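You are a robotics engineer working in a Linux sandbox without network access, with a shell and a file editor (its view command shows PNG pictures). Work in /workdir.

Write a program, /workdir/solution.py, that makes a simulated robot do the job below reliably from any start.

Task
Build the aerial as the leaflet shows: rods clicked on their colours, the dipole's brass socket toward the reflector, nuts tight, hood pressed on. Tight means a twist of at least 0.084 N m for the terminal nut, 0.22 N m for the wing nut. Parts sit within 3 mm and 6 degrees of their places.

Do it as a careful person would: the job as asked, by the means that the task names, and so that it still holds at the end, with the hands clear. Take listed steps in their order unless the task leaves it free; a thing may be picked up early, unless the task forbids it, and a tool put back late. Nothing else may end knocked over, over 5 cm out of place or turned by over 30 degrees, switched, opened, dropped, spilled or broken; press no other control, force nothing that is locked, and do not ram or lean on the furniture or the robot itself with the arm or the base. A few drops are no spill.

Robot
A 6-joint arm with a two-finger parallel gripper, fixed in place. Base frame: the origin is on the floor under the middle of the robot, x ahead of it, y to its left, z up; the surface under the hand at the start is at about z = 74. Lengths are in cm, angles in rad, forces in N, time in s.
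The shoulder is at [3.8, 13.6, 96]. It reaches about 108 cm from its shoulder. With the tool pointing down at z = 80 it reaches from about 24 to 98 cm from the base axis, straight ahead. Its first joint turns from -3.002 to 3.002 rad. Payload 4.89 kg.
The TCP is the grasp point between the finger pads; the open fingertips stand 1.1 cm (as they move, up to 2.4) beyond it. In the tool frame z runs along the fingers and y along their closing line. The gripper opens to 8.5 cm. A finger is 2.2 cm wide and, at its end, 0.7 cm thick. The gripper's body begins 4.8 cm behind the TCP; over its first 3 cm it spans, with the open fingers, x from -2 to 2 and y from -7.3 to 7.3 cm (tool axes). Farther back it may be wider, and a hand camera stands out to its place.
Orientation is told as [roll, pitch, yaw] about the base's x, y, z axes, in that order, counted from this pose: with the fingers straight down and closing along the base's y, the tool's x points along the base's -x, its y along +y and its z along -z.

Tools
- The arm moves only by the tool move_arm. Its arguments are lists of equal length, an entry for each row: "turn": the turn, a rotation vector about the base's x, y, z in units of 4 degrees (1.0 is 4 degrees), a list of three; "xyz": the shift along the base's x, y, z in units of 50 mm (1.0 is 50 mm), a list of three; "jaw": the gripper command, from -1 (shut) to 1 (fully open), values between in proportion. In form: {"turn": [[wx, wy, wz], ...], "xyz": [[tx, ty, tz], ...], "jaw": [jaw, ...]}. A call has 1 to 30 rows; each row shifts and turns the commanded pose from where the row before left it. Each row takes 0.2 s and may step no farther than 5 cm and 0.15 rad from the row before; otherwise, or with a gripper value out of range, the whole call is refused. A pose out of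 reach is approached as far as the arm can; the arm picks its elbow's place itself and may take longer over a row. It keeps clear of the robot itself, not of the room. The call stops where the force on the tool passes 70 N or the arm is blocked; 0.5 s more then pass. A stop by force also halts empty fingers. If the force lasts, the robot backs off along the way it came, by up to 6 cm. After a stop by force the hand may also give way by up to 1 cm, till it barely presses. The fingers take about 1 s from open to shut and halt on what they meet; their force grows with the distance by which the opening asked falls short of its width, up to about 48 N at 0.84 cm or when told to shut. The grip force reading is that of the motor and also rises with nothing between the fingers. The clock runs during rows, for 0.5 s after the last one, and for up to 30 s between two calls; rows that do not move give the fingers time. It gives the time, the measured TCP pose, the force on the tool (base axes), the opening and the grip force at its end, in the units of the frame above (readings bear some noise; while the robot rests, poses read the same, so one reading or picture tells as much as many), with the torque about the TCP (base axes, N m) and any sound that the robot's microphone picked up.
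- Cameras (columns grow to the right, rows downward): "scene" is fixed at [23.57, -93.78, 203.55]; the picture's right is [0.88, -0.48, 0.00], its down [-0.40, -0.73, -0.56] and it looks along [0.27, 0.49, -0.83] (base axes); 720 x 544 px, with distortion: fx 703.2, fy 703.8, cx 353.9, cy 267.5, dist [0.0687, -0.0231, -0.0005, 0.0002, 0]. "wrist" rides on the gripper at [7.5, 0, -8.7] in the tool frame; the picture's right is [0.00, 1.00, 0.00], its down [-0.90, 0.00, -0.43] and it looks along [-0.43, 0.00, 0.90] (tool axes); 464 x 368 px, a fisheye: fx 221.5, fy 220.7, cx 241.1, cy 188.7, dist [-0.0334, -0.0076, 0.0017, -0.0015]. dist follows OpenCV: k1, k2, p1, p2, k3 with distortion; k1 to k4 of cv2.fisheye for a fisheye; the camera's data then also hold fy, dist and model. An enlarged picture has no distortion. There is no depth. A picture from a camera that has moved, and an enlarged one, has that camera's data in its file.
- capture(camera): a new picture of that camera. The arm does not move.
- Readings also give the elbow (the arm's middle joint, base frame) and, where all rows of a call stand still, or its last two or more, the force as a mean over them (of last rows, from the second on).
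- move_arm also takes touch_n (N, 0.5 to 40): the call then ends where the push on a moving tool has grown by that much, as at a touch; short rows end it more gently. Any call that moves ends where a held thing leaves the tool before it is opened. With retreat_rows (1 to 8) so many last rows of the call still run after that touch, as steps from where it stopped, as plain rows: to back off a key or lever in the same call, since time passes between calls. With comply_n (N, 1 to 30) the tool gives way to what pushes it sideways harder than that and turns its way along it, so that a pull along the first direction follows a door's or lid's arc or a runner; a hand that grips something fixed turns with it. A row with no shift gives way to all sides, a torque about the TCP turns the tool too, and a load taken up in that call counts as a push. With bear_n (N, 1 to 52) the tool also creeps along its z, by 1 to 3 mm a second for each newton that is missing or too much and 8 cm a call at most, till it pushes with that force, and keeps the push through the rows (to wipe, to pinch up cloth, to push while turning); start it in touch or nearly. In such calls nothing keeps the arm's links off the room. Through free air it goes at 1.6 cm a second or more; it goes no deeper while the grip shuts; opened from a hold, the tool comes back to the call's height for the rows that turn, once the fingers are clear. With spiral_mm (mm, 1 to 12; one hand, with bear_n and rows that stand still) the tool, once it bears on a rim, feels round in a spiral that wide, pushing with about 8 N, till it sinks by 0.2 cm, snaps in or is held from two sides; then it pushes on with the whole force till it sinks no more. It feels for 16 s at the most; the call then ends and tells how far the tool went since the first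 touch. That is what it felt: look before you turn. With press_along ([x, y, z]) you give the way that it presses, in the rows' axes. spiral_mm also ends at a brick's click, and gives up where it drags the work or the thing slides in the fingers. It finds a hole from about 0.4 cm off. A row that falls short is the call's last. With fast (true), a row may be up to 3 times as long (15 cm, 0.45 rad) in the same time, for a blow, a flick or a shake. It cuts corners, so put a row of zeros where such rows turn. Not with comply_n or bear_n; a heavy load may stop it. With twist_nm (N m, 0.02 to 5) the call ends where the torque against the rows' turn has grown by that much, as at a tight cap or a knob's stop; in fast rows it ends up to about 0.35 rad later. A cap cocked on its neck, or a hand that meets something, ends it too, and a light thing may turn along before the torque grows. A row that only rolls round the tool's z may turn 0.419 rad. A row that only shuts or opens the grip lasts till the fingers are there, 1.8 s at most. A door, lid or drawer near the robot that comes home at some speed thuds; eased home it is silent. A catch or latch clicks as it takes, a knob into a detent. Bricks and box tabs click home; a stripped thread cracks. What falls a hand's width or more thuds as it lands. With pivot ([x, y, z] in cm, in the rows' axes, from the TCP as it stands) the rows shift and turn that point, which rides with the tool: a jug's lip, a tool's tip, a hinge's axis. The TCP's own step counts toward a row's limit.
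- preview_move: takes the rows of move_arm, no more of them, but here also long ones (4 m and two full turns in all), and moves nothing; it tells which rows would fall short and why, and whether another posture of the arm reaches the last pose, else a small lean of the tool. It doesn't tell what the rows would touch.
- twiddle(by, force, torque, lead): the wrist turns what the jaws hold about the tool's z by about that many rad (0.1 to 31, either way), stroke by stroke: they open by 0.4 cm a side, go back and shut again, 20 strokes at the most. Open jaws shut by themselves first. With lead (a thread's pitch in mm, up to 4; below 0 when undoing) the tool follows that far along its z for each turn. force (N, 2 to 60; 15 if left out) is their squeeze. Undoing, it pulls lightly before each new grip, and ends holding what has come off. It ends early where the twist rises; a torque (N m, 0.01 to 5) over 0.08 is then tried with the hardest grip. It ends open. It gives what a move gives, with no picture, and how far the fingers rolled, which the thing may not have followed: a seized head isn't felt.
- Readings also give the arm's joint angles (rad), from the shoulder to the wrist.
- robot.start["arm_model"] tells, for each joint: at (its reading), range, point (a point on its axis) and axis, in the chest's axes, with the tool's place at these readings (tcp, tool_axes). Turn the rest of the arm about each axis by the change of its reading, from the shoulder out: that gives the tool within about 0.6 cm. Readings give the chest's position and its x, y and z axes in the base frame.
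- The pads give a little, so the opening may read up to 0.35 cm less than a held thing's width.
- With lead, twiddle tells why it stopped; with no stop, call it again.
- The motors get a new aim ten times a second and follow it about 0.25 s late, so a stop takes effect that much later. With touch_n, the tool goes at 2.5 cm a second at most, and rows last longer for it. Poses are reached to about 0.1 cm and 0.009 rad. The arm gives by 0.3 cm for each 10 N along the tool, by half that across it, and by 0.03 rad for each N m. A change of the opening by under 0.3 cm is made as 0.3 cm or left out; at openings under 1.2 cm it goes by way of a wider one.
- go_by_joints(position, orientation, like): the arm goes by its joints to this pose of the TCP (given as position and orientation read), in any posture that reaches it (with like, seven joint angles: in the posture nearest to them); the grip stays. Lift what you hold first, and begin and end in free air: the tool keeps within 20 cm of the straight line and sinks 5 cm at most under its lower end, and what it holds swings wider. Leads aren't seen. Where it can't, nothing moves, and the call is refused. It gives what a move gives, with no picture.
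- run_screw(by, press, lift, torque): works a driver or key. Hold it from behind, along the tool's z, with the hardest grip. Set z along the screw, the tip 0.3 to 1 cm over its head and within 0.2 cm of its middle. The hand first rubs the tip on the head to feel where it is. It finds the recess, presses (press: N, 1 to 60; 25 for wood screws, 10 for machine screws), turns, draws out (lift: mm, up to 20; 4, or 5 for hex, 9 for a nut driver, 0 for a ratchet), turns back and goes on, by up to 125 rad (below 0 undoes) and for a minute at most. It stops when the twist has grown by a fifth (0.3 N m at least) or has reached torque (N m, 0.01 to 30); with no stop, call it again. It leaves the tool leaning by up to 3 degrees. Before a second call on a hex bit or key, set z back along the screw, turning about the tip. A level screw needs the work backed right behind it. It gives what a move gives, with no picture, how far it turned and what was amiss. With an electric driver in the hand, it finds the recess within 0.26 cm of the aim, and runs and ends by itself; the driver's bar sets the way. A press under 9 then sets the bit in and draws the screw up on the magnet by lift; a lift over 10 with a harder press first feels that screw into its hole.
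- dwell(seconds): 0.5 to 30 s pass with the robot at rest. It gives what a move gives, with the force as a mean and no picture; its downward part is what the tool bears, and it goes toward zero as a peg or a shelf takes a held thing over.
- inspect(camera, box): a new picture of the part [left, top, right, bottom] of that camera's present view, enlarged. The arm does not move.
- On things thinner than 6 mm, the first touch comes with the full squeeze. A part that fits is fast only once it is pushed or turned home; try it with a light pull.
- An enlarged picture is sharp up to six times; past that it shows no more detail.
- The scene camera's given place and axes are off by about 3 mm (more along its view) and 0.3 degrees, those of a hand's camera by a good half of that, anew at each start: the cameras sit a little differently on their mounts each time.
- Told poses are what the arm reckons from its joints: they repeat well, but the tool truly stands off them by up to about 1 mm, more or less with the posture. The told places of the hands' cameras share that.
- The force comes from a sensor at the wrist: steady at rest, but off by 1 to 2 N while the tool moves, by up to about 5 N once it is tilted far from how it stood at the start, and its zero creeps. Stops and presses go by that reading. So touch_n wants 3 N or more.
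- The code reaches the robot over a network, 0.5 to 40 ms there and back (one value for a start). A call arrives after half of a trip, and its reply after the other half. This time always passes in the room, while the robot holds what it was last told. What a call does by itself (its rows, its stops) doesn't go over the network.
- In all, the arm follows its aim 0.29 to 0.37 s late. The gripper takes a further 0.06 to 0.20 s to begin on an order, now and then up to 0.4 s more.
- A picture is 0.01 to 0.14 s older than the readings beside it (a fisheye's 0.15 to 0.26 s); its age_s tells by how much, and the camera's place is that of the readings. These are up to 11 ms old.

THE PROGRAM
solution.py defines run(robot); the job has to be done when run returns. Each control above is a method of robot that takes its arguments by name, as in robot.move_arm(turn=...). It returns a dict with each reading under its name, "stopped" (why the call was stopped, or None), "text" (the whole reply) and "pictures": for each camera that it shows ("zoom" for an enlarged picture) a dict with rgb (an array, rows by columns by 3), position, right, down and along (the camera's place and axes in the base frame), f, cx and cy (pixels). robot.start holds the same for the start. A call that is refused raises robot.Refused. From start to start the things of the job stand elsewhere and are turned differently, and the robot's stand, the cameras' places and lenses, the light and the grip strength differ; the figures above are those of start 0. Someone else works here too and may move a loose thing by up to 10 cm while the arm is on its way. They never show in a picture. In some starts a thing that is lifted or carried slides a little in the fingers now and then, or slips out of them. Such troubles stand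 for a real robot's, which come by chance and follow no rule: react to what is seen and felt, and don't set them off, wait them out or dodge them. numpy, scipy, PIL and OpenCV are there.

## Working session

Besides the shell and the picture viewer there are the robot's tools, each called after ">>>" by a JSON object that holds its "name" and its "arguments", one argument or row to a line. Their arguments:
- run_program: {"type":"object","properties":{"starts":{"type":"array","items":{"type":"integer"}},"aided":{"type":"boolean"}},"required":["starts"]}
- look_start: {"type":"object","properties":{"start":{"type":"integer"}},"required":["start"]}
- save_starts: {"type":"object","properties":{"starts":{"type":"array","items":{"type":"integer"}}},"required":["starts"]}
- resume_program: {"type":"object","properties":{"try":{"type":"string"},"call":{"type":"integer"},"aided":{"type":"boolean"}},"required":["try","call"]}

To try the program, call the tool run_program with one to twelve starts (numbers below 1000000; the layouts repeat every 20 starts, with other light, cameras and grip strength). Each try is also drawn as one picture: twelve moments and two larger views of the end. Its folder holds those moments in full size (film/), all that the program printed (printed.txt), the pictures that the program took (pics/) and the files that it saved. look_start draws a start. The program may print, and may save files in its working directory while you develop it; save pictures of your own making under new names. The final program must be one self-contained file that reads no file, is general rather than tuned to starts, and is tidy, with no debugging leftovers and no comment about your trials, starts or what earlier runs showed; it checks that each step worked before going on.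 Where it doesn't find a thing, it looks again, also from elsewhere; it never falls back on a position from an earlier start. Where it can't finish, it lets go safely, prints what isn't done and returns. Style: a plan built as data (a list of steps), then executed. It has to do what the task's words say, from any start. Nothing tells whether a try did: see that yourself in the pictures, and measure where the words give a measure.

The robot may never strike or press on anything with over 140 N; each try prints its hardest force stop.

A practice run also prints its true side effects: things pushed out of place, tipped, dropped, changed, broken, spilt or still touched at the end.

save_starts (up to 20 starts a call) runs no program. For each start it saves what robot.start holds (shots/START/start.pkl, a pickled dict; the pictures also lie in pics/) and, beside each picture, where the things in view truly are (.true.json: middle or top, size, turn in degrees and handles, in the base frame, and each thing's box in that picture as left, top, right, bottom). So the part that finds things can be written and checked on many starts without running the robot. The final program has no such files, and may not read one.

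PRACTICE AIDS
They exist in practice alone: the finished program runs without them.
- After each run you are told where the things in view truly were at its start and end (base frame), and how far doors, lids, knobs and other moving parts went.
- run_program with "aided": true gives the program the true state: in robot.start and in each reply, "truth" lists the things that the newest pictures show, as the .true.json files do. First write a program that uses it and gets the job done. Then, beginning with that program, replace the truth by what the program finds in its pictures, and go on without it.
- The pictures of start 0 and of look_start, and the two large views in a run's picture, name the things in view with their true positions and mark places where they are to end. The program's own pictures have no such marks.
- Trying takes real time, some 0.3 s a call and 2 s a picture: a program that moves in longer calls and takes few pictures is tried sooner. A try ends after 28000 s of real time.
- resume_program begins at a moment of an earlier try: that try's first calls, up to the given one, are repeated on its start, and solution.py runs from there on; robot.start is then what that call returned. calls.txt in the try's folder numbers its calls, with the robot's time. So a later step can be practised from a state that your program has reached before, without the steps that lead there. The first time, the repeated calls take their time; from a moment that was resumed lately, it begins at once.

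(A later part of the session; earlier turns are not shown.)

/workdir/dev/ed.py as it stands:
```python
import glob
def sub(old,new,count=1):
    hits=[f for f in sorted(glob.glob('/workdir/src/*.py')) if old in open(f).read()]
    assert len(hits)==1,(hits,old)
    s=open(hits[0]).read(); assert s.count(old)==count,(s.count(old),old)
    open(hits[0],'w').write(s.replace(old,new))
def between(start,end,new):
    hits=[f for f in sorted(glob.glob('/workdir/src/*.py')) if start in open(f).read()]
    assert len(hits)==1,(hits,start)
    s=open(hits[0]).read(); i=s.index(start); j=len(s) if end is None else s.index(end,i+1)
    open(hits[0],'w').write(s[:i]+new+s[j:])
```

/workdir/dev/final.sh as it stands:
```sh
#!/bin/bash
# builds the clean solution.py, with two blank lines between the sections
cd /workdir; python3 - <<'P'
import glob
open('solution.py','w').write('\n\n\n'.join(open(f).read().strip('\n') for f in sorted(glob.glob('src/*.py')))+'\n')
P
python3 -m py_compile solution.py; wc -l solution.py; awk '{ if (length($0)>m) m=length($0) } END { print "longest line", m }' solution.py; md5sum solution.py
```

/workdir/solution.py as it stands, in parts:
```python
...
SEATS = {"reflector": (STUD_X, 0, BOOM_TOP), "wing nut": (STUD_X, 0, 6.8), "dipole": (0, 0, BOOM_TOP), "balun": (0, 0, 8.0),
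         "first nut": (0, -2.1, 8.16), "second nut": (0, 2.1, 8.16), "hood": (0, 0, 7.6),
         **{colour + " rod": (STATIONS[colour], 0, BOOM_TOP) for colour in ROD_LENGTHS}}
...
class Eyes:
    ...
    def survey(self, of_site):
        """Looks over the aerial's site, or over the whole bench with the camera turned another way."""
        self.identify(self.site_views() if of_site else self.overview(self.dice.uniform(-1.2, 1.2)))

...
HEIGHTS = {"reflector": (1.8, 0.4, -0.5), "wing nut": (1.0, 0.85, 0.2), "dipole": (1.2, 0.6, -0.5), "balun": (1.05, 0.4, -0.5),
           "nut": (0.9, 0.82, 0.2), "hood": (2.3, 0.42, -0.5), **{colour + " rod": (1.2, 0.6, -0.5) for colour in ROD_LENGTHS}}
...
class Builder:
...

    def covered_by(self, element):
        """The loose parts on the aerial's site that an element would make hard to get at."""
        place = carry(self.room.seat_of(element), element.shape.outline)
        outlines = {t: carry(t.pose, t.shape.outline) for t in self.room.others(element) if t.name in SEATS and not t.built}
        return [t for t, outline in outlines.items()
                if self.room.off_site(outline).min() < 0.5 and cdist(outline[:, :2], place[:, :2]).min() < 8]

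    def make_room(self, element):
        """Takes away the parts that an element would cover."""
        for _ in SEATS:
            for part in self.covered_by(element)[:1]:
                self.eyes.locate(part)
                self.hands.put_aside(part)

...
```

View /workdir/tmp/m1.png

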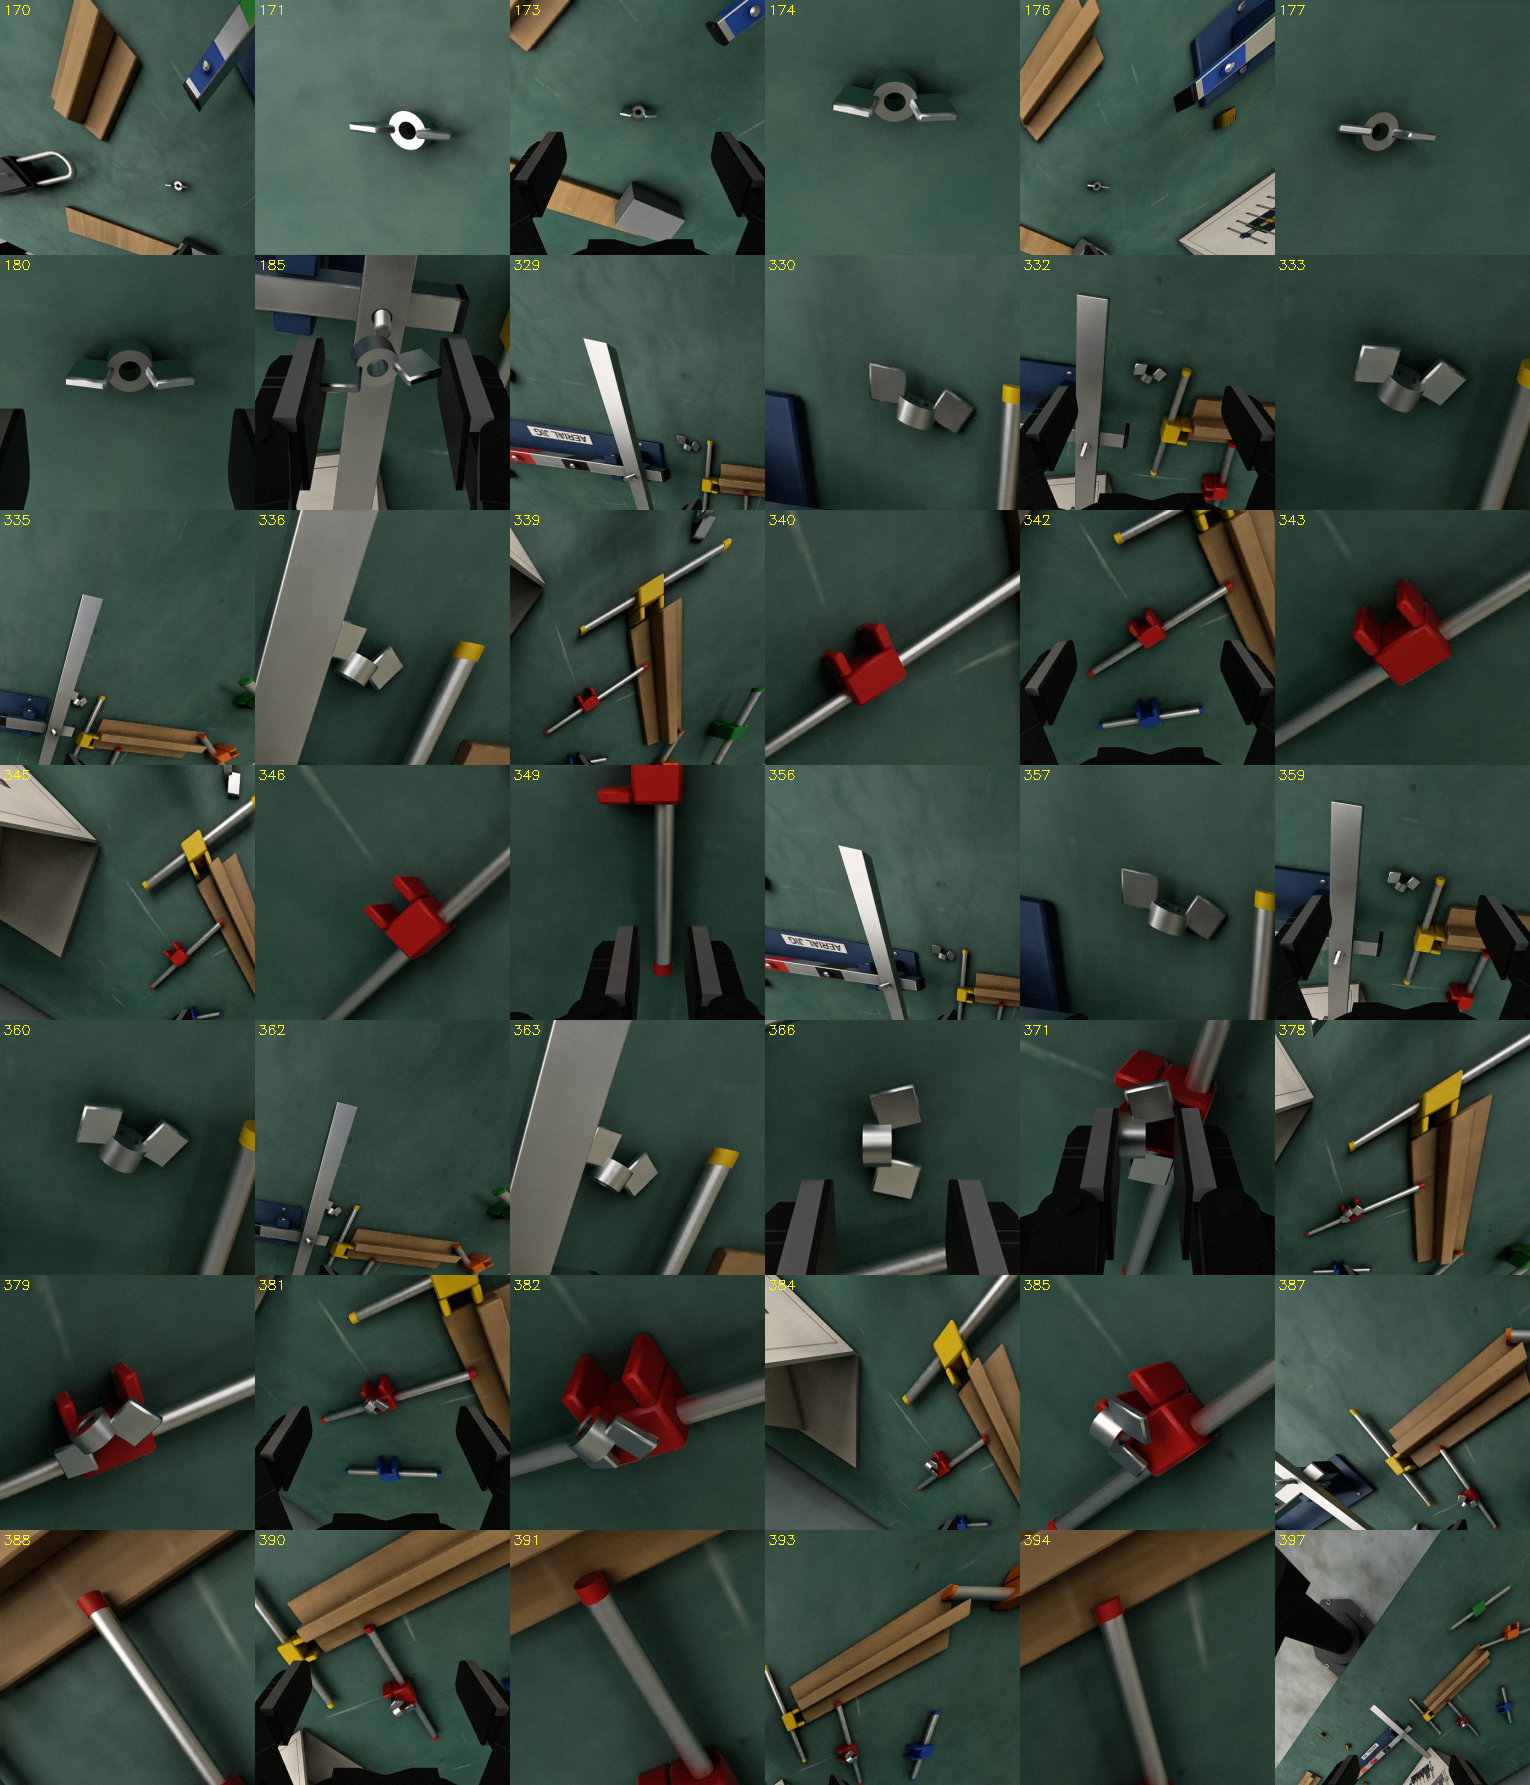

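```bash
cd /workdir; grep -n "missed\|possible(" src/*.py; sed -n 117,184p src/60_eyes.py; sed -n 56,121p src/55_fitting.py; for g in "08[0-9]_* runs/09[12]_* runs/104_*" "105_* runs/11[12]_*"; do n=0; for d in runs/$g; do [ -f $d/printed.txt ] && n=$((n+1)); done; echo "runs $n nut slips $(cat $(for d in runs/$g; do ls $d/printed.txt; done) | grep -c '^[a-z_]*, .*\(first\|second\) nut slipped') others $(cat $(for d in runs/$g; do ls $d/printed.txt; done) | grep '^[a-z_]*, .*slipped' | grep -vc '\(first\|second\) nut slipped')"; done
```

```text
src/40_motion.py:123:        self.missed = []
src/40_motion.py:130:        self.missed.append(self.middle())
src/40_motion.py:133:    def possible(self, places):
src/40_motion.py:135:        return np.all([np.linalg.norm(places - miss, axis=-1) > 3 for miss in self.missed] + [np.ones(len(places))], 0)
src/60_eyes.py:175:                T = search.run(lambda places: self.room.may_hold(thing, places) & thing.possible(places), guesses)
src/60_eyes.py:182:            thing.missed.clear()
src/80_building.py:7:# gone down beside it. A part that is farther aside than ASTRAY has missed its seat, too.
src/80_building.py:70:        arm, (entry, caught, missed) = self.arm, HEIGHTS[part.kind]
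src/80_building.py:80:            if height < missed or np.hypot(*aside) > ASTRAY:
src/80_building.py:86:            if self.offset(seat)[2] < missed:
    def overview(self, yaw):
        """Views of the whole bench, taken from above everything on it."""
        targets = [(x, -18, 0) for x in np.linspace(-50, 50, 5)] + [(x, 14, 0) for x in np.linspace(50, -50, 5)]
        targets, views = carry(self.room.bench.pose, targets), []
        first = np.linalg.norm(targets - self.arm.aim[:3, 3], axis=1).argmin()
        self.arm.spread()
        self.arm.travel(self.room.raised(self.arm.aim, SURVEY_FLOOR - BENCH_Z, FULL_OPENING, None))
        for target in np.roll(targets, -first, 0):
            tools, costs = self.stances(target, AHEAD, [yaw, 0.0], range(-20, 50, 10), (42, 48, 56))
            views += self.look(target, 26, tools[:, 0], costs, SURVEY_FLOOR)
        return views

    def site_views(self):
        """Close views of the jig from all round, which show what lies on it or under the aerial."""
        views = []
        self.arm.spread()
        for x, along, aside in SITE_VIEWS:
            target, eye = carry(self.room.things["jig"].pose, [(x, 0, 2), (x + along, aside, 28)])
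            yaws, banks = np.radians([0, 60, -60, 120, -120]), (0, 20, -20, 35, -35)
            tools, costs = self.stances(target, AHEAD, yaws, range(-30, 50, 10), (31,), banks)
            costs += np.linalg.norm(at(tools[:, 0], self.mount[:3, 3]) - eye, axis=1) / 3
            views += self.look(target, 9, tools[:, 0], costs, BENCH_Z + 15)
        return views

    def begin(self):
        """Finds the bench, the light and the things; returns the views that show them."""
        pictures = self.find_bench()
        views = self.overview(0.0)
        refined = bench_in(pictures + [view.picture for view in views])
        self.room.bench.pose = self.room.bench.pose if refined is None else refined
        pixels = np.concatenate([view.small[self.room.inland(view.floor()) > 2] for view in views])
        self.gains = BENCH_GREEN / np.median(pixels[greenish(pixels)], 0)
        self.correct(self.correction, views)
        self.identify(views)
        return views

    def survey(self, of_site):
        """Looks over the aerial's site, or over the whole bench with the camera turned another way."""
        self.identify(self.site_views() if of_site else self.overview(self.dice.uniform(-1.2, 1.2)))

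    def search(self, thing, views):
        return Search(thing, views, self.known(thing), self.dice)

    def gone(self, thing, views):
        quality, seen = self.search(thing, views).quality(thing.pose)
        return seen > 0.6 and quality < (0.45 if thing.kind in WOODEN else 0)

    def identify(self, views):
        """Seeks each thing that has no pose yet or is no longer where it was; doubtful finds get a second search."""
        loose = [t for t in self.room.things.values() if not t.built]
        for thing in [t for t in loose if t.pose is not None and self.gone(t, views)]:
            thing.pose = None
        sought = [t for t in loose if t.pose is None]
        for _ in range(2):
            doubtful = []
            for thing in sought:
                search = self.search(thing, views)
                guesses, thing.pose = thing.guesses(), None
                T = search.run(lambda places: self.room.may_hold(thing, places) & thing.possible(places), guesses)
                quality, seen = (0, 0) if T is None else search.quality(T)
                if quality > FOUND and seen > 0.4:
                    thing.pose = self.aligned(thing, T, views)
                doubtful += [thing] * int(quality < 0.5)
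            sought = doubtful
        for thing in [t for t in sought if t.pose is None]:
            thing.missed.clear()

    def aligned(self, thing, T, views):
        """The share of what is seen of the thing that speaks for this pose, and how much is seen."""
        support, seen = self.weigh(T[None])[:, 0]
        return support / max(seen, 0.25), seen

    def seeds(self, allowed, count):
        """Poses that put some point of the thing where its colour shows; most lie flat on the bench."""
        shape, dice, loose = self.shape, self.dice, self.kind not in FLAT
        eyes, places, areas = np.split(np.concatenate([e.spots() for e in self.evidence]), [3, 6], axis=1)
        areas = areas[:, 0] * allowed(places)
        if not areas.any():
            return np.zeros((0, 4, 4))
        crowd = np.unique(np.round(places[:, :2] / 3), axis=0, return_inverse=True)[1].ravel()
        odds = areas / np.sqrt(np.bincount(crowd, areas)[crowd] + 1e-9)
        chosen = dice.choice(len(places), count, p=odds / odds.sum())
        pitches = loose * dice.normal(0, 0.4, (count, 1)) * (dice.random((count, 1)) < 0.25)
        axes = rot(dice.uniform(-np.pi, np.pi, (count, 1)) * Z) @ rot(pitches * X) @ dice.choice(rests_of(self.kind), count)
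        poses = laid(shape, np.zeros((count, 3)), axes, loose * dice.choice([0, 0, 0, 0, 3, 6], count))
        main = shape.skin[self.evidence[0].colour_of == 0, :3]
        anchors = at(poses, shape.middle) + 0.7 * (axes @ (dice.choice(main, count) - shape.middle)[..., None])[..., 0] + 0.3 * Z
        eyes, rays = eyes[chosen], (places - eyes)[chosen]
        return shifted(poses, eyes + rays * (anchors - eyes)[:, 2:] / rays[:, 2:] - anchors)

    def offspring(self, poses, stride):
        n, shape, dice = len(poses), self.shape, self.dice
        sizes = stride * np.exp(dice.uniform(-2.2, 0, (n, 1)))
        halves = (shape.high - shape.low) / 2
        axes, lifts = poses[:, :3, :3], lowest(shape, poses)
        steps = axes @ (sizes * dice.normal(size=(n, 3)) * np.sqrt(halves / halves.mean()))[..., None]
        middles = at(poses, shape.middle) + steps[..., 0]
        axes = rot(sizes * dice.normal(size=(n, 1)) / shape.radius * Z) @ axes
        leap = dice.random(n)
        if self.kind in FLAT:
            return laid(shape, middles, rot(np.pi * (leap < 0.1)[:, None] * Z) @ axes)
        levers = np.sqrt(np.square(halves).sum() - np.square(halves))
        axes = axes @ rot(1.5 * sizes * dice.normal(size=(n, 3)) / levers * (dice.random((n, 3)) < 0.3))
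        flips = np.eye(3)[dice.choice(3, n, p=halves / halves.sum())] * dice.integers(1, 4, (n, 1)) * np.pi / 2
        axes = axes @ rot(flips * (leap < 0.12)[:, None])
        nearest = np.eye(3)[np.abs(axes[:, 2]).argmax(-1)] * np.sign(axes[:, 2])
        axes = rot(swing_onto((axes @ nearest[..., None])[..., 0], Z) * (leap > 0.85)[:, None]) @ axes
        tops = np.where(lifts > 2.5, 11, 3)
        lifts = lifts + 1.5 * sizes[:, 0] * dice.normal(size=n) * (dice.random(n) < 0.35)
        return laid(shape, middles, axes, np.clip(lifts, 0, tops) * (dice.random(n) > 0.1))

    def distinct(self, poses, scores, count, apart):
        """The best poses that differ from each other."""
        order = np.argsort(-scores)[:400]
        marks = carry(poses[order], self.shape.middle + np.diag(np.maximum(self.shape.high - self.shape.low, 3) / 2))
        keep, free = [], np.ones(len(order), bool)
        while free.any() and len(keep) < count:
            keep.append(free.argmax())
            free &= np.linalg.norm(marks - marks[keep[-1]], axis=-1).max(-1) > apart
        return poses[order[keep]]

    def run(self, allowed, guesses=(), count=8000):
        """The best pose, or None where nothing of the thing's colour shows."""
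        poses = np.concatenate([self.seeds(allowed, count), np.reshape(guesses, (-1, 4, 4))])
        if not len(poses):
            return None
        poses = np.concatenate([self.distinct(poses, self.score(poses, 120), 40, 1.2), np.reshape(guesses, (-1, 4, 4))])
        size = 0.5 + 0.1 * self.shape.radius
        for keep, stride, samples in [(20, 1.5, 150)] * 3 + [(10, 1.0, 250)] * 4 + [(4, 0.6, 500)] * 4 + [(1, 0.3, 900)] * 3:
            brood = np.repeat(poses, 120000 // samples // len(poses), 0)
            poses = np.concatenate([poses, self.offspring(brood, stride * size)])
            poses = self.distinct(poses, self.score(poses, samples) - 9 * ~allowed(at(poses, self.shape.middle)), keep, 1.2)
        return poses[0]

runs 48 nut slips 9 others 31
runs 18 nut slips 8 others 20
```

```bash
cd /workdir; cat > tmp/e1.py <<'E'
exec(open('/workdir/dev/ed.py').read())
sub('''    def covered_by(self, element):''','''    def take_stock(self, part):
        """Looks over the bench if any other part has been lost sight of, so that nothing is set down on that one."""
        if any(self.things[name].pose is None for name in SEATS if name != part.name):
            self.eyes.survey(of_site=False)

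    def covered_by(self, element):''')
sub('''        """Takes away the parts that an element would cover."""
''','''        """Takes away the parts that an element would cover."""
        self.take_stock(element)
''')
sub('''        arm, (entry, caught, missed) = self.arm, HEIGHTS[part.kind]
''','''        arm, (entry, caught, missed) = self.arm, HEIGHTS[part.kind]
        self.take_stock(part)
''')
E
python3 tmp/e1.py; dev/final.sh; cp solution.py tmp/clean_v6.py; diff tmp/clean_v5.py solution.py
```

```text
2393 solution.py
longest line 130
3c32a09c443bef98f51a48b587437e9b  solution.py
2199a2200,2204
>     def take_stock(self, part):
>         """Looks over the bench if any other part has been lost sight of, so that nothing is set down on that one."""
>         if any(self.things[name].pose is None for name in SEATS if name != part.name):
>             self.eyes.survey(of_site=False)
> 
2208a2214
>         self.take_stock(element)
2220a2227
>         self.take_stock(part)
```

>>> {"name": "run_program", "arguments": {
  "starts": [1079,1083,1084,1085,1086,1087]
}}

```text
start 1079: the program ran to its end; ended at 1595 s after 1037 calls; force stops 0; side effects: none; picture: runs/113_start1079/film.png
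truly, at the start (base frame, cm): reflector bar middle [44.9, -39.1, 76.2], turned -87.0 degrees; balun board middle [38.0, -19.3, 74.6], turned 88.0 degrees; wing nut middle [61.2, -61.7, 75.5], turned 115.0 degrees; folded dipole middle [42.3, -62.5, 76.1], turned -30.0 degrees; terminal nut middle [46.9, -16.8, 74.6], turned 144.0 degrees; terminal nut middle [62.9, -27.1, 74.6], turned -2.0 degrees; weather hood middle [70.8, -52.5, 75.9], turned 108.0 degrees; director rod middle [68.5, 19.0, 75.0], turned 9.0 degrees; director rod middle [57.6, 40.3, 75.0], turned 63.0 degrees; director rod middle [59.0, 11.5, 75.0], turned -96.0 degrees; director rod middle [45.3, -5.0, 75.0], turned -137.0 degrees; director rod middle [63.2, -5.4, 75.0], turned 1.0 degrees; short batten middle [45.1, -43.1, 75.2], turned -87.0 degrees; leaflet middle [83.9, -13.5, 87.3], turned -74.0 degrees; narrow board middle [61.8, -60.3, 74.4], turned -66.0 degrees
truly, at the end (base frame, cm): reflector bar middle [56.3, 2.8, 79.8], turned -90.0 degrees; wing nut middle [56.3, 2.8, 81.7], turned -112.0 degrees; folded dipole middle [56.3, -4.5, 81.0], turned -90.0 degrees; weather hood middle [56.3, -5.0, 83.1], turned 90.0 degrees; director rod middle [56.3, -11.5, 80.3], turned 90.0 degrees; director rod middle [56.3, -17.0, 80.3], turned 90.0 degrees; director rod middle [56.3, -22.5, 80.3], turned 90.0 degrees; director rod middle [56.3, -28.0, 80.3], turned 91.0 degrees; director rod middle [56.3, -33.5, 80.3], turned 90.0 degrees; short batten middle [45.1, -43.1, 75.2], turned -87.0 degrees; narrow board middle [61.8, -60.3, 74.4], turned -66.0 degrees; leaflet middle [83.9, -13.5, 87.3], turned -74.0 degrees
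make_room, reflector: the green rod slipped out of the fingers
click_on, yellow rod: the yellow rod slipped out of the fingers
click_on, green rod: the green rod slipped out of the fingers
click_on, green rod: the green rod slipped out of the fingers
The aerial is built.

start 1083: the program ran to its end; ended at 1279 s after 858 calls; force stops 0; side effects: none; picture: runs/113_start1083/film.png
truly, at the start (base frame, cm): reflector bar middle [58.3, -15.3, 75.0], turned 1.0 degrees; balun board middle [64.2, -18.2, 74.6], turned 103.0 degrees; wing nut middle [96.2, -26.6, 74.7], turned -54.0 degrees; folded dipole middle [89.4, 10.0, 76.1], turned -4.0 degrees; terminal nut middle [95.5, 5.7, 74.6], turned 45.0 degrees; terminal nut middle [89.7, -5.0, 74.6], turned -137.0 degrees; weather hood middle [75.9, -27.8, 76.2], turned 38.0 degrees; director rod middle [66.9, 23.4, 75.0], turned -60.0 degrees; director rod middle [89.2, 34.4, 75.0], turned 165.0 degrees; director rod middle [79.6, 24.7, 75.6], turned -24.0 degrees; director rod middle [63.6, 69.6, 75.0], turned 92.0 degrees; director rod middle [67.2, 37.2, 75.0], turned -104.0 degrees
truly, at the end (base frame, cm): reflector bar middle [81.3, 37.7, 79.8], turned 90.0 degrees; wing nut middle [81.3, 37.8, 81.7], turned -83.0 degrees; folded dipole middle [81.3, 30.5, 81.0], turned -90.0 degrees; weather hood middle [81.3, 30.0, 83.1], turned 90.0 degrees; director rod middle [81.3, 23.5, 80.3], turned 90.0 degrees; director rod middle [81.3, 18.0, 80.3], turned -90.0 degrees; director rod middle [81.3, 12.5, 80.3], turned -90.0 degrees; director rod middle [81.3, 7.0, 80.3], turned -90.0 degrees; director rod middle [81.3, 1.5, 80.3], turned -90.0 degrees; short batten middle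 [77.8, -10.0, 75.2], turned -90.0 degrees; narrow board middle [77.3, -25.8, 74.4], turned -93.0 degrees; leaflet middle [113.2, 23.3, 87.3], turned -81.0 degrees
The aerial is built.

start 1084: the program ran to its end; ended at 1380 s after 906 calls; force stops 0; side effects: none; picture: runs/113_start1084/film.png
truly, at the start (base frame, cm): reflector bar middle [39.8, -60.2, 75.0], turned 167.0 degrees; balun board middle [65.0, -30.9, 74.6], turned -80.0 degrees; wing nut middle [40.5, -24.6, 74.7], turned 86.0 degrees; folded dipole middle [56.1, -60.1, 76.1], turned 78.0 degrees; terminal nut middle [63.7, -14.6, 74.6], turned -151.0 degrees; terminal nut middle [73.4, -39.0, 74.6], turned 24.0 degrees; weather hood middle [63.0, -22.1, 75.8], turned 123.0 degrees; director rod middle [43.4, 18.4, 75.0], turned -138.0 degrees; director rod middle [53.9, 42.4, 75.0], turned 125.0 degrees; director rod middle [43.9, -13.7, 75.0], turned 175.0 degrees; director rod middle [65.7, 14.5, 75.0], turned 171.0 degrees; director rod middle [37.2, 2.9, 75.0], turned -33.0 degrees; short batten middle [52.8, -40.0, 75.2], turned -90.0 degrees; narrow board middle [53.3, -51.8, 74.4], turned -90.0 degrees
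truly, at the end (base frame, cm): reflector bar middle [56.3, 7.7, 79.8], turned -90.0 degrees; wing nut middle [56.3, 7.8, 81.7], turned 79.0 degrees; folded dipole middle [56.3, 0.5, 81.0], turned -90.0 degrees; weather hood middle [56.3, 0.0, 83.1], turned 90.0 degrees; director rod middle [56.3, -6.5, 80.3], turned 91.0 degrees; director rod middle [56.3, -12.0, 80.3], turned 90.0 degrees; director rod middle [56.3, -17.5, 80.3], turned -90.0 degrees; director rod middle [56.3, -23.0, 80.3], turned 90.0 degrees; director rod middle [56.3, -28.5, 80.3], turned 90.0 degrees; short batten middle [52.8, -40.0, 75.2], turned -90.0 degrees; narrow board middle [53.3, -51.8, 74.4], turned -90.0 degrees; leaflet middle [85.9, 2.2, 87.3], turned -83.0 degrees
lay_on, reflector: the reflector slipped out of the fingers
The aerial is built.

start 1085: the program ran to its end; ended at 1403 s after 925 calls; force stops 0; side effects: none; picture: runs/113_start1085/film.png
truly, at the start (base frame, cm): reflector bar middle [69.0, 24.5, 75.6], turned -67.0 degrees; balun board middle [59.0, 6.6, 74.6], turned 42.0 degrees; wing nut middle [72.7, 0.1, 74.7], turned -92.0 degrees; folded dipole middle [81.5, -12.7, 76.3], turned 96.0 degrees; terminal nut middle [61.0, -9.5, 74.6], turned 165.0 degrees; terminal nut middle [55.6, -2.6, 74.6], turned -134.0 degrees; weather hood middle [77.2, -32.5, 75.4], turned 118.0 degrees; director rod middle [59.9, 35.7, 75.0], turned -113.0 degrees; director rod middle [53.3, 51.2, 75.0], turned -21.0 degrees; director rod middle [86.4, 19.8, 75.0], turned 173.0 degrees; director rod middle [78.8, 53.9, 75.0], turned -62.0 degrees; director rod middle [68.6, 67.8, 75.0], turned 88.0 degrees; long batten middle [60.6, 49.2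, 75.2], turned -89.0 degrees; short batten middle [74.8, -11.0, 75.2], turned -87.0 degrees
truly, at the end (base frame, cm): reflector bar middle [71.3, 37.8, 79.8], turned -90.0 degrees; wing nut middle [71.3, 37.8, 81.7], turned 101.0 degrees; folded dipole middle [71.3, 30.5, 81.0], turned -89.0 degrees; weather hood middle [71.3, 30.0, 83.1], turned 91.0 degrees; director rod middle [71.3, 23.5, 80.3], turned -90.0 degrees; director rod middle [71.3, 18.0, 80.3], turned -90.0 degrees; director rod middle [71.3, 12.5, 80.3], turned -90.0 degrees; director rod middle [71.3, 7.0, 80.3], turned 90.0 degrees; director rod middle [71.3, 1.5, 80.3], turned 90.0 degrees; short batten middle [74.8, -11.0, 75.2], turned -87.0 degrees; narrow board middle [68.3, -21.8, 74.4], turned -90.0 degrees; leaflet middle [103.3, 24.1, 87.3], turned -87.0 degrees
click_on, orange rod: the orange rod slipped out of the fingers
click_on, orange rod: the orange rod slipped out of the fingers
The aerial is built.

start 1086: the program ran to its end; ended at 1416 s after 873 calls; force stops 0; side effects: none; picture: runs/113_start1086/film.png
truly, at the start (base frame, cm): reflector bar middle [59.6, -38.6, 75.9], turned 71.0 degrees; balun board middle [46.4, -60.9, 74.6], turned -74.0 degrees; wing nut middle [48.0, -47.3, 74.7], turned 178.0 degrees; folded dipole middle [45.7, -19.2, 76.1], turned 152.0 degrees; terminal nut middle [70.0, -55.1, 75.4], turned -37.0 degrees; terminal nut middle [39.8, -40.5, 74.6], turned 95.0 degrees; weather hood middle [72.4, -64.8, 75.4], turned 9.0 degrees; director rod middle [49.0, 2.6, 75.0], turned -53.0 degrees; director rod middle [48.8, 37.1, 75.0], turned 60.0 degrees; director rod middle [67.4, 12.5, 75.0], turned 124.0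 degrees; director rod middle [72.3, 2.5, 75.0], turned 125.0 degrees; director rod middle [58.0, 28.1, 76.7], turned -85.0 degrees; long batten middle [58.4, 23.6, 75.2], turned -85.0 degrees
truly, at the end (base frame, cm): reflector bar middle [61.3, 7.8, 79.8], turned 90.0 degrees; wing nut middle [61.3, 7.8, 81.7], turned -98.0 degrees; folded dipole middle [61.3, 0.5, 81.0], turned -90.0 degrees; weather hood middle [61.3, 0.0, 83.1], turned 90.0 degrees; director rod middle [61.3, -6.5, 80.3], turned -90.0 degrees; director rod middle [61.3, -12.0, 80.3], turned 90.0 degrees; director rod middle [61.3, -17.5, 80.3], turned -90.0 degrees; director rod middle [61.3, -23.0, 80.3], turned -90.0 degrees; director rod middle [61.3, -28.5, 80.3], turned -90.0 degrees; short batten middle [62.1, -39.6, 75.2], turned -114.0 degrees; narrow board middle [61.5, -52.8, 74.4], turned -90.0 degrees; leaflet middle [91.7, -13.9, 87.3], turned -93.0 degrees
click_on, orange rod: the orange rod does not go onto its seat
click_on, yellow rod: the yellow rod does not go onto its seat
The aerial is built.

start 1087: the program ran to its end; ended at 1265 s after 786 calls; force stops 0; side effects: none; picture: runs/113_start1087/film.png
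truly, at the start (base frame, cm): reflector bar middle [60.5, 21.7, 75.6], turned -172.0 degrees; balun board middle [77.8, -11.6, 75.2], turned -142.0 degrees; wing nut middle [94.1, -4.6, 74.7], turned -43.0 degrees; folded dipole middle [94.9, 14.7, 76.1], turned -173.0 degrees; terminal nut middle [92.1, -8.0, 74.6], turned -138.0 degrees; terminal nut middle [62.1, -3.4, 74.6], turned 158.0 degrees; weather hood middle [69.3, -7.0, 75.4], turned -102.0 degrees; director rod middle [46.1, 28.4, 75.0], turned -73.0 degrees; director rod middle [16.8, 62.6, 75.0], turned 161.0 degrees; director rod middle [54.9, 44.8, 75.0], turned -12.0 degrees; director rod middle [43.1, 62.0, 75.0], turned 126.0 degrees; director rod middle [37.3, 36.2, 75.0], turned -25.0 degrees; long batten middle [35.9, 54.3, 75.2], turned -45.0 degrees
truly, at the end (base frame, cm): reflector bar middle [44.9, 41.8, 79.8], turned -45.0 degrees; wing nut middle [44.9, 41.8, 81.7], turned -59.0 degrees; folded dipole middle [50.1, 36.6, 81.0], turned -46.0 degrees; weather hood middle [50.4, 36.3, 83.1], turned -46.0 degrees; director rod middle [55.0, 31.7, 80.3], turned 135.0 degrees; director rod middle [58.9, 27.8, 80.3], turned -45.0 degrees; director rod middle [62.8, 23.9, 80.3], turned -46.0 degrees; director rod middle [66.7, 20.0, 80.3], turned 135.0 degrees; director rod middle [70.6, 16.1, 80.3], turned 135.0 degrees; short batten middle [76.2, 5.5, 75.2], turned -45.0 degrees; narrow board middle [87.7, -1.6, 74.4], turned -44.0 degrees; leaflet middle [77.0, 50.6, 87.3], turned -46.0 degrees
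The aerial is built.
```

```bash
cd /workdir; md5sum solution.py tmp/clean_v6.py; wc -l solution.py
```

```text
3c32a09c443bef98f51a48b587437e9b  solution.py
3c32a09c443bef98f51a48b587437e9b  tmp/clean_v6.py
2393 solution.py
```

>>> {"name": "run_program", "arguments": {
  "starts": [1088,1089,1090,1091,1092,1093]
}}

```text
start 1088: the program ran to its end; ended at 1359 s after 868 calls; force stops 0; side effects: none; picture: runs/114_start1088/film.png
truly, at the start (base frame, cm): reflector bar middle [69.6, -50.8, 75.0], turned 57.0 degrees; balun board middle [54.3, -62.5, 75.1], turned 130.0 degrees; wing nut middle [61.0, -62.0, 74.7], turned 50.0 degrees; folded dipole middle [45.1, -18.7, 76.1], turned 145.0 degrees; terminal nut middle [35.9, -43.4, 74.6], turned -121.0 degrees; terminal nut middle [37.5, -48.7, 74.6], turned 175.0 degrees; weather hood middle [37.2, -65.7, 75.4], turned -15.0 degrees; director rod middle [68.6, -4.2, 75.0], turned 21.0 degrees; director rod middle [50.3, 35.0, 75.0], turned 121.0 degrees; director rod middle [58.5, 20.9, 75.0], turned 48.0 degrees; director rod middle [47.0, 2.2, 75.0], turned 91.0 degrees; director rod middle [42.4, 21.7, 75.0], turned -131.0 degrees; leaflet middle [88.1, -11.3, 87.3], turned -90.0 degrees; long batten middle [49.1, 22.0, 75.2], turned -70.0 degrees
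truly, at the end (base frame, cm): reflector bar middle [56.3, 2.8, 79.8], turned 90.0 degrees; wing nut middle [56.3, 2.8, 81.7], turned 83.0 degrees; folded dipole middle [56.3, -4.5, 81.0], turned -90.0 degrees; weather hood middle [56.3, -5.0, 83.1], turned 90.0 degrees; director rod middle [56.3, -11.5, 80.3], turned 90.0 degrees; director rod middle [56.3, -17.0, 80.3], turned 90.0 degrees; director rod middle [56.3, -22.5, 80.3], turned 90.0 degrees; director rod middle [56.3, -28.0, 80.3], turned 90.0 degrees; director rod middle [56.3, -33.5, 80.3], turned 90.0 degrees; short batten middle [52.8, -45.0, 75.2], turned -90.0 degrees; narrow board middle [56.3, -57.9, 74.4], turned -83.0 degrees; leaflet middle [88.1, -11.3, 87.3], turned -90.0 degrees
screw_on, wing nut: the fingers did not close on the wing nut as they should
The aerial is built.

start 1089: the program ran to its end; ended at 1450 s after 936 calls; force stops 0; side effects: none; picture: runs/114_start1089/film.png
truly, at the start (base frame, cm): reflector bar middle [72.1, -20.4, 75.0], turned 118.0 degrees; balun board middle [75.0, -32.6, 74.6], turned 165.0 degrees; wing nut middle [54.9, -32.7, 74.7], turned -26.0 degrees; folded dipole middle [56.7, -45.4, 76.4], turned 120.0 degrees; terminal nut middle [81.7, -37.4, 74.6], turned 139.0 degrees; terminal nut middle [68.7, -58.3, 74.6], turned -47.0 degrees; weather hood middle [74.0, -60.1, 75.4], turned 180.0 degrees; director rod middle [63.5, 11.0, 75.0], turned -84.0 degrees; director rod middle [63.2, 37.1, 75.0], turned -55.0 degrees; director rod middle [77.2, 25.3, 75.0], turned -18.0 degrees; director rod middle [71.8, -2.3, 75.0], turned 65.0 degrees; director rod middle [61.8, 27.3, 75.0], turned 162.0 degrees; narrow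 board middle [63.3, -51.9, 74.4], turned -90.0 degrees
truly, at the end (base frame, cm): reflector bar middle [66.3, 7.7, 79.8], turned 90.0 degrees; wing nut middle [66.3, 7.8, 81.7], turned 81.0 degrees; folded dipole middle [66.3, 0.5, 81.0], turned -90.0 degrees; weather hood middle [66.3, 0.0, 83.1], turned -90.0 degrees; director rod middle [66.3, -6.5, 80.3], turned 90.0 degrees; director rod middle [66.3, -12.0, 80.3], turned 90.0 degrees; director rod middle [66.3, -17.5, 80.3], turned 90.0 degrees; director rod middle [66.3, -23.0, 80.3], turned 90.0 degrees; director rod middle [66.3, -28.5, 80.3], turned -90.0 degrees; short batten middle [64.8, -40.8, 75.2], turned -93.0 degrees; narrow board middle [63.3, -51.9, 74.4], turned -90.0 degrees; leaflet middle [97.2, -5.8, 87.3], turned -83.0 degrees
screw_on, wing nut: the wing nut has moved
click_on, hood: the hood slipped out of the fingers
The aerial is built.

start 1090: the program ran to its end; ended at 1256 s after 839 calls; force stops 0; side effects: none; picture: runs/114_start1090/film.png
truly, at the start (base frame, cm): reflector bar middle [70.2, -53.8, 75.0], turned 177.0 degrees; balun board middle [64.3, -26.0, 74.6], turned 159.0 degrees; wing nut middle [35.7, -24.4, 74.7], turned -30.0 degrees; folded dipole middle [47.1, -45.4, 76.8], turned -91.0 degrees; terminal nut middle [46.1, -27.4, 74.6], turned -110.0 degrees; terminal nut middle [48.9, -22.4, 74.6], turned -17.0 degrees; weather hood middle [68.8, -13.8, 75.4], turned 132.0 degrees; director rod middle [46.2, 5.1, 75.0], turned 0.0 degrees; director rod middle [68.7, 22.0, 75.0], turned 146.0 degrees; director rod middle [64.6, 1.1, 75.0], turned 149.0 degrees; director rod middle [58.7, 38.6, 75.0], turned -82.0 degrees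; director rod middle [37.4, 0.8, 75.0], turned 170.0 degrees; short batten middle [50.9, -39.0, 75.2], turned -89.0 degrees; narrow board middle [53.3, -51.8, 74.4], turned -90.0 degrees
truly, at the end (base frame, cm): reflector bar middle [56.3, 7.9, 79.8], turned -90.0 degrees; wing nut middle [56.3, 7.8, 81.7], turned 80.0 degrees; folded dipole middle [56.3, 0.5, 81.0], turned -90.0 degrees; weather hood middle [56.3, 0.0, 83.1], turned 90.0 degrees; director rod middle [56.3, -6.5, 80.3], turned -90.0 degrees; director rod middle [56.3, -12.0, 80.3], turned 90.0 degrees; director rod middle [56.3, -17.5, 80.3], turned -90.0 degrees; director rod middle [56.3, -23.0, 80.3], turned 90.0 degrees; director rod middle [56.3, -28.5, 80.3], turned -90.0 degrees; short batten middle [50.9, -39.0, 75.2], turned -89.0 degrees; narrow board middle [53.3, -51.8, 74.4], turned -90.0 degrees; leaflet middle [89.6, -6.2, 87.3], turned -90.0 degrees
The aerial is built.

start 1091: the program ran to its end; ended at 1329 s after 848 calls; force stops 0; side effects: none; picture: runs/114_start1091/film.png
truly, at the start (base frame, cm): 
truly, at the end (base frame, cm): reflector bar middle [56.3, 7.8, 79.8], turned -90.0 degrees; wing nut middle [56.3, 7.8, 81.7], turned 73.0 degrees; folded dipole middle [56.3, 0.5, 81.0], turned -90.0 degrees; weather hood middle [56.3, 0.0, 83.1], turned 90.0 degrees; director rod middle [56.3, -6.5, 80.3], turned 90.0 degrees; director rod middle [56.3, -12.0, 80.3], turned -90.0 degrees; director rod middle [56.3, -17.5, 80.3], turned -90.0 degrees; director rod middle [56.3, -23.0, 80.3], turned 90.0 degrees; director rod middle [56.3, -28.5, 80.3], turned 91.0 degrees; short batten middle [59.2, -36.0, 75.2], turned -72.0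 degrees; narrow board middle [57.8, -48.9, 74.4], turned -87.0 degrees; leaflet middle [89.7, -6.2, 87.3], turned -91.0 degrees
make_room, dipole: the yellow rod has moved
The aerial is built.

start 1092: the program ran to its end; ended at 1422 s after 952 calls; force stops 0; side effects: none; picture: runs/114_start1092/film.png
truly, at the start (base frame, cm): 
truly, at the end (base frame, cm): reflector bar middle [56.3, 7.7, 79.8], turned 90.0 degrees; wing nut middle [56.3, 7.8, 81.7], turned 85.0 degrees; folded dipole middle [56.3, 0.5, 81.0], turned -90.0 degrees; weather hood middle [56.3, 0.0, 83.1], turned 90.0 degrees; director rod middle [56.3, -6.5, 80.3], turned -90.0 degrees; director rod middle [56.3, -12.0, 80.3], turned 90.0 degrees; director rod middle [56.3, -17.5, 80.3], turned -90.0 degrees; director rod middle [56.3, -23.0, 80.3], turned 90.0 degrees; director rod middle [56.3, -28.5, 80.3], turned 90.0 degrees; short batten middle [52.8, -40.0, 75.2], turned -90.0 degrees; narrow board middle [52.2, -51.6, 74.4], turned -87.0 degrees; leaflet middle [89.2, -4.5, 87.3], turned -87.0 degrees
screw_on, first nut: the first nut slipped out of the fingers
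screw_on, first nut: the first nut slipped out of the fingers
click_on, red rod: the red rod slipped out of the fingers
The aerial is built.

start 1093: the program ran to its end; ended at 1405 s after 880 calls; force stops 0; side effects: none; picture: runs/114_start1093/film.png
truly, at the start (base frame, cm): 
truly, at the end (base frame, cm): reflector bar middle [56.3, 2.8, 79.8], turned -90.0 degrees; wing nut middle [56.3, 2.8, 81.7], turned -97.0 degrees; folded dipole middle [56.3, -4.5, 81.0], turned -90.0 degrees; weather hood middle [56.3, -5.0, 83.1], turned 90.0 degrees; director rod middle [56.3, -11.5, 80.3], turned 90.0 degrees; director rod middle [56.3, -17.0, 80.3], turned -90.0 degrees; director rod middle [56.3, -22.5, 80.3], turned -90.0 degrees; director rod middle [56.3, -28.0, 80.3], turned 90.0 degrees; director rod middle [56.3, -33.5, 80.3], turned 90.0 degrees; short batten middle [52.8, -45.0, 75.2], turned -90.0 degrees; narrow board middle [52.5, -57.0, 74.4], turned -89.0 degrees; leaflet middle [88.6, -8.2, 87.3], turned -89.0 degrees
The aerial is built.
```

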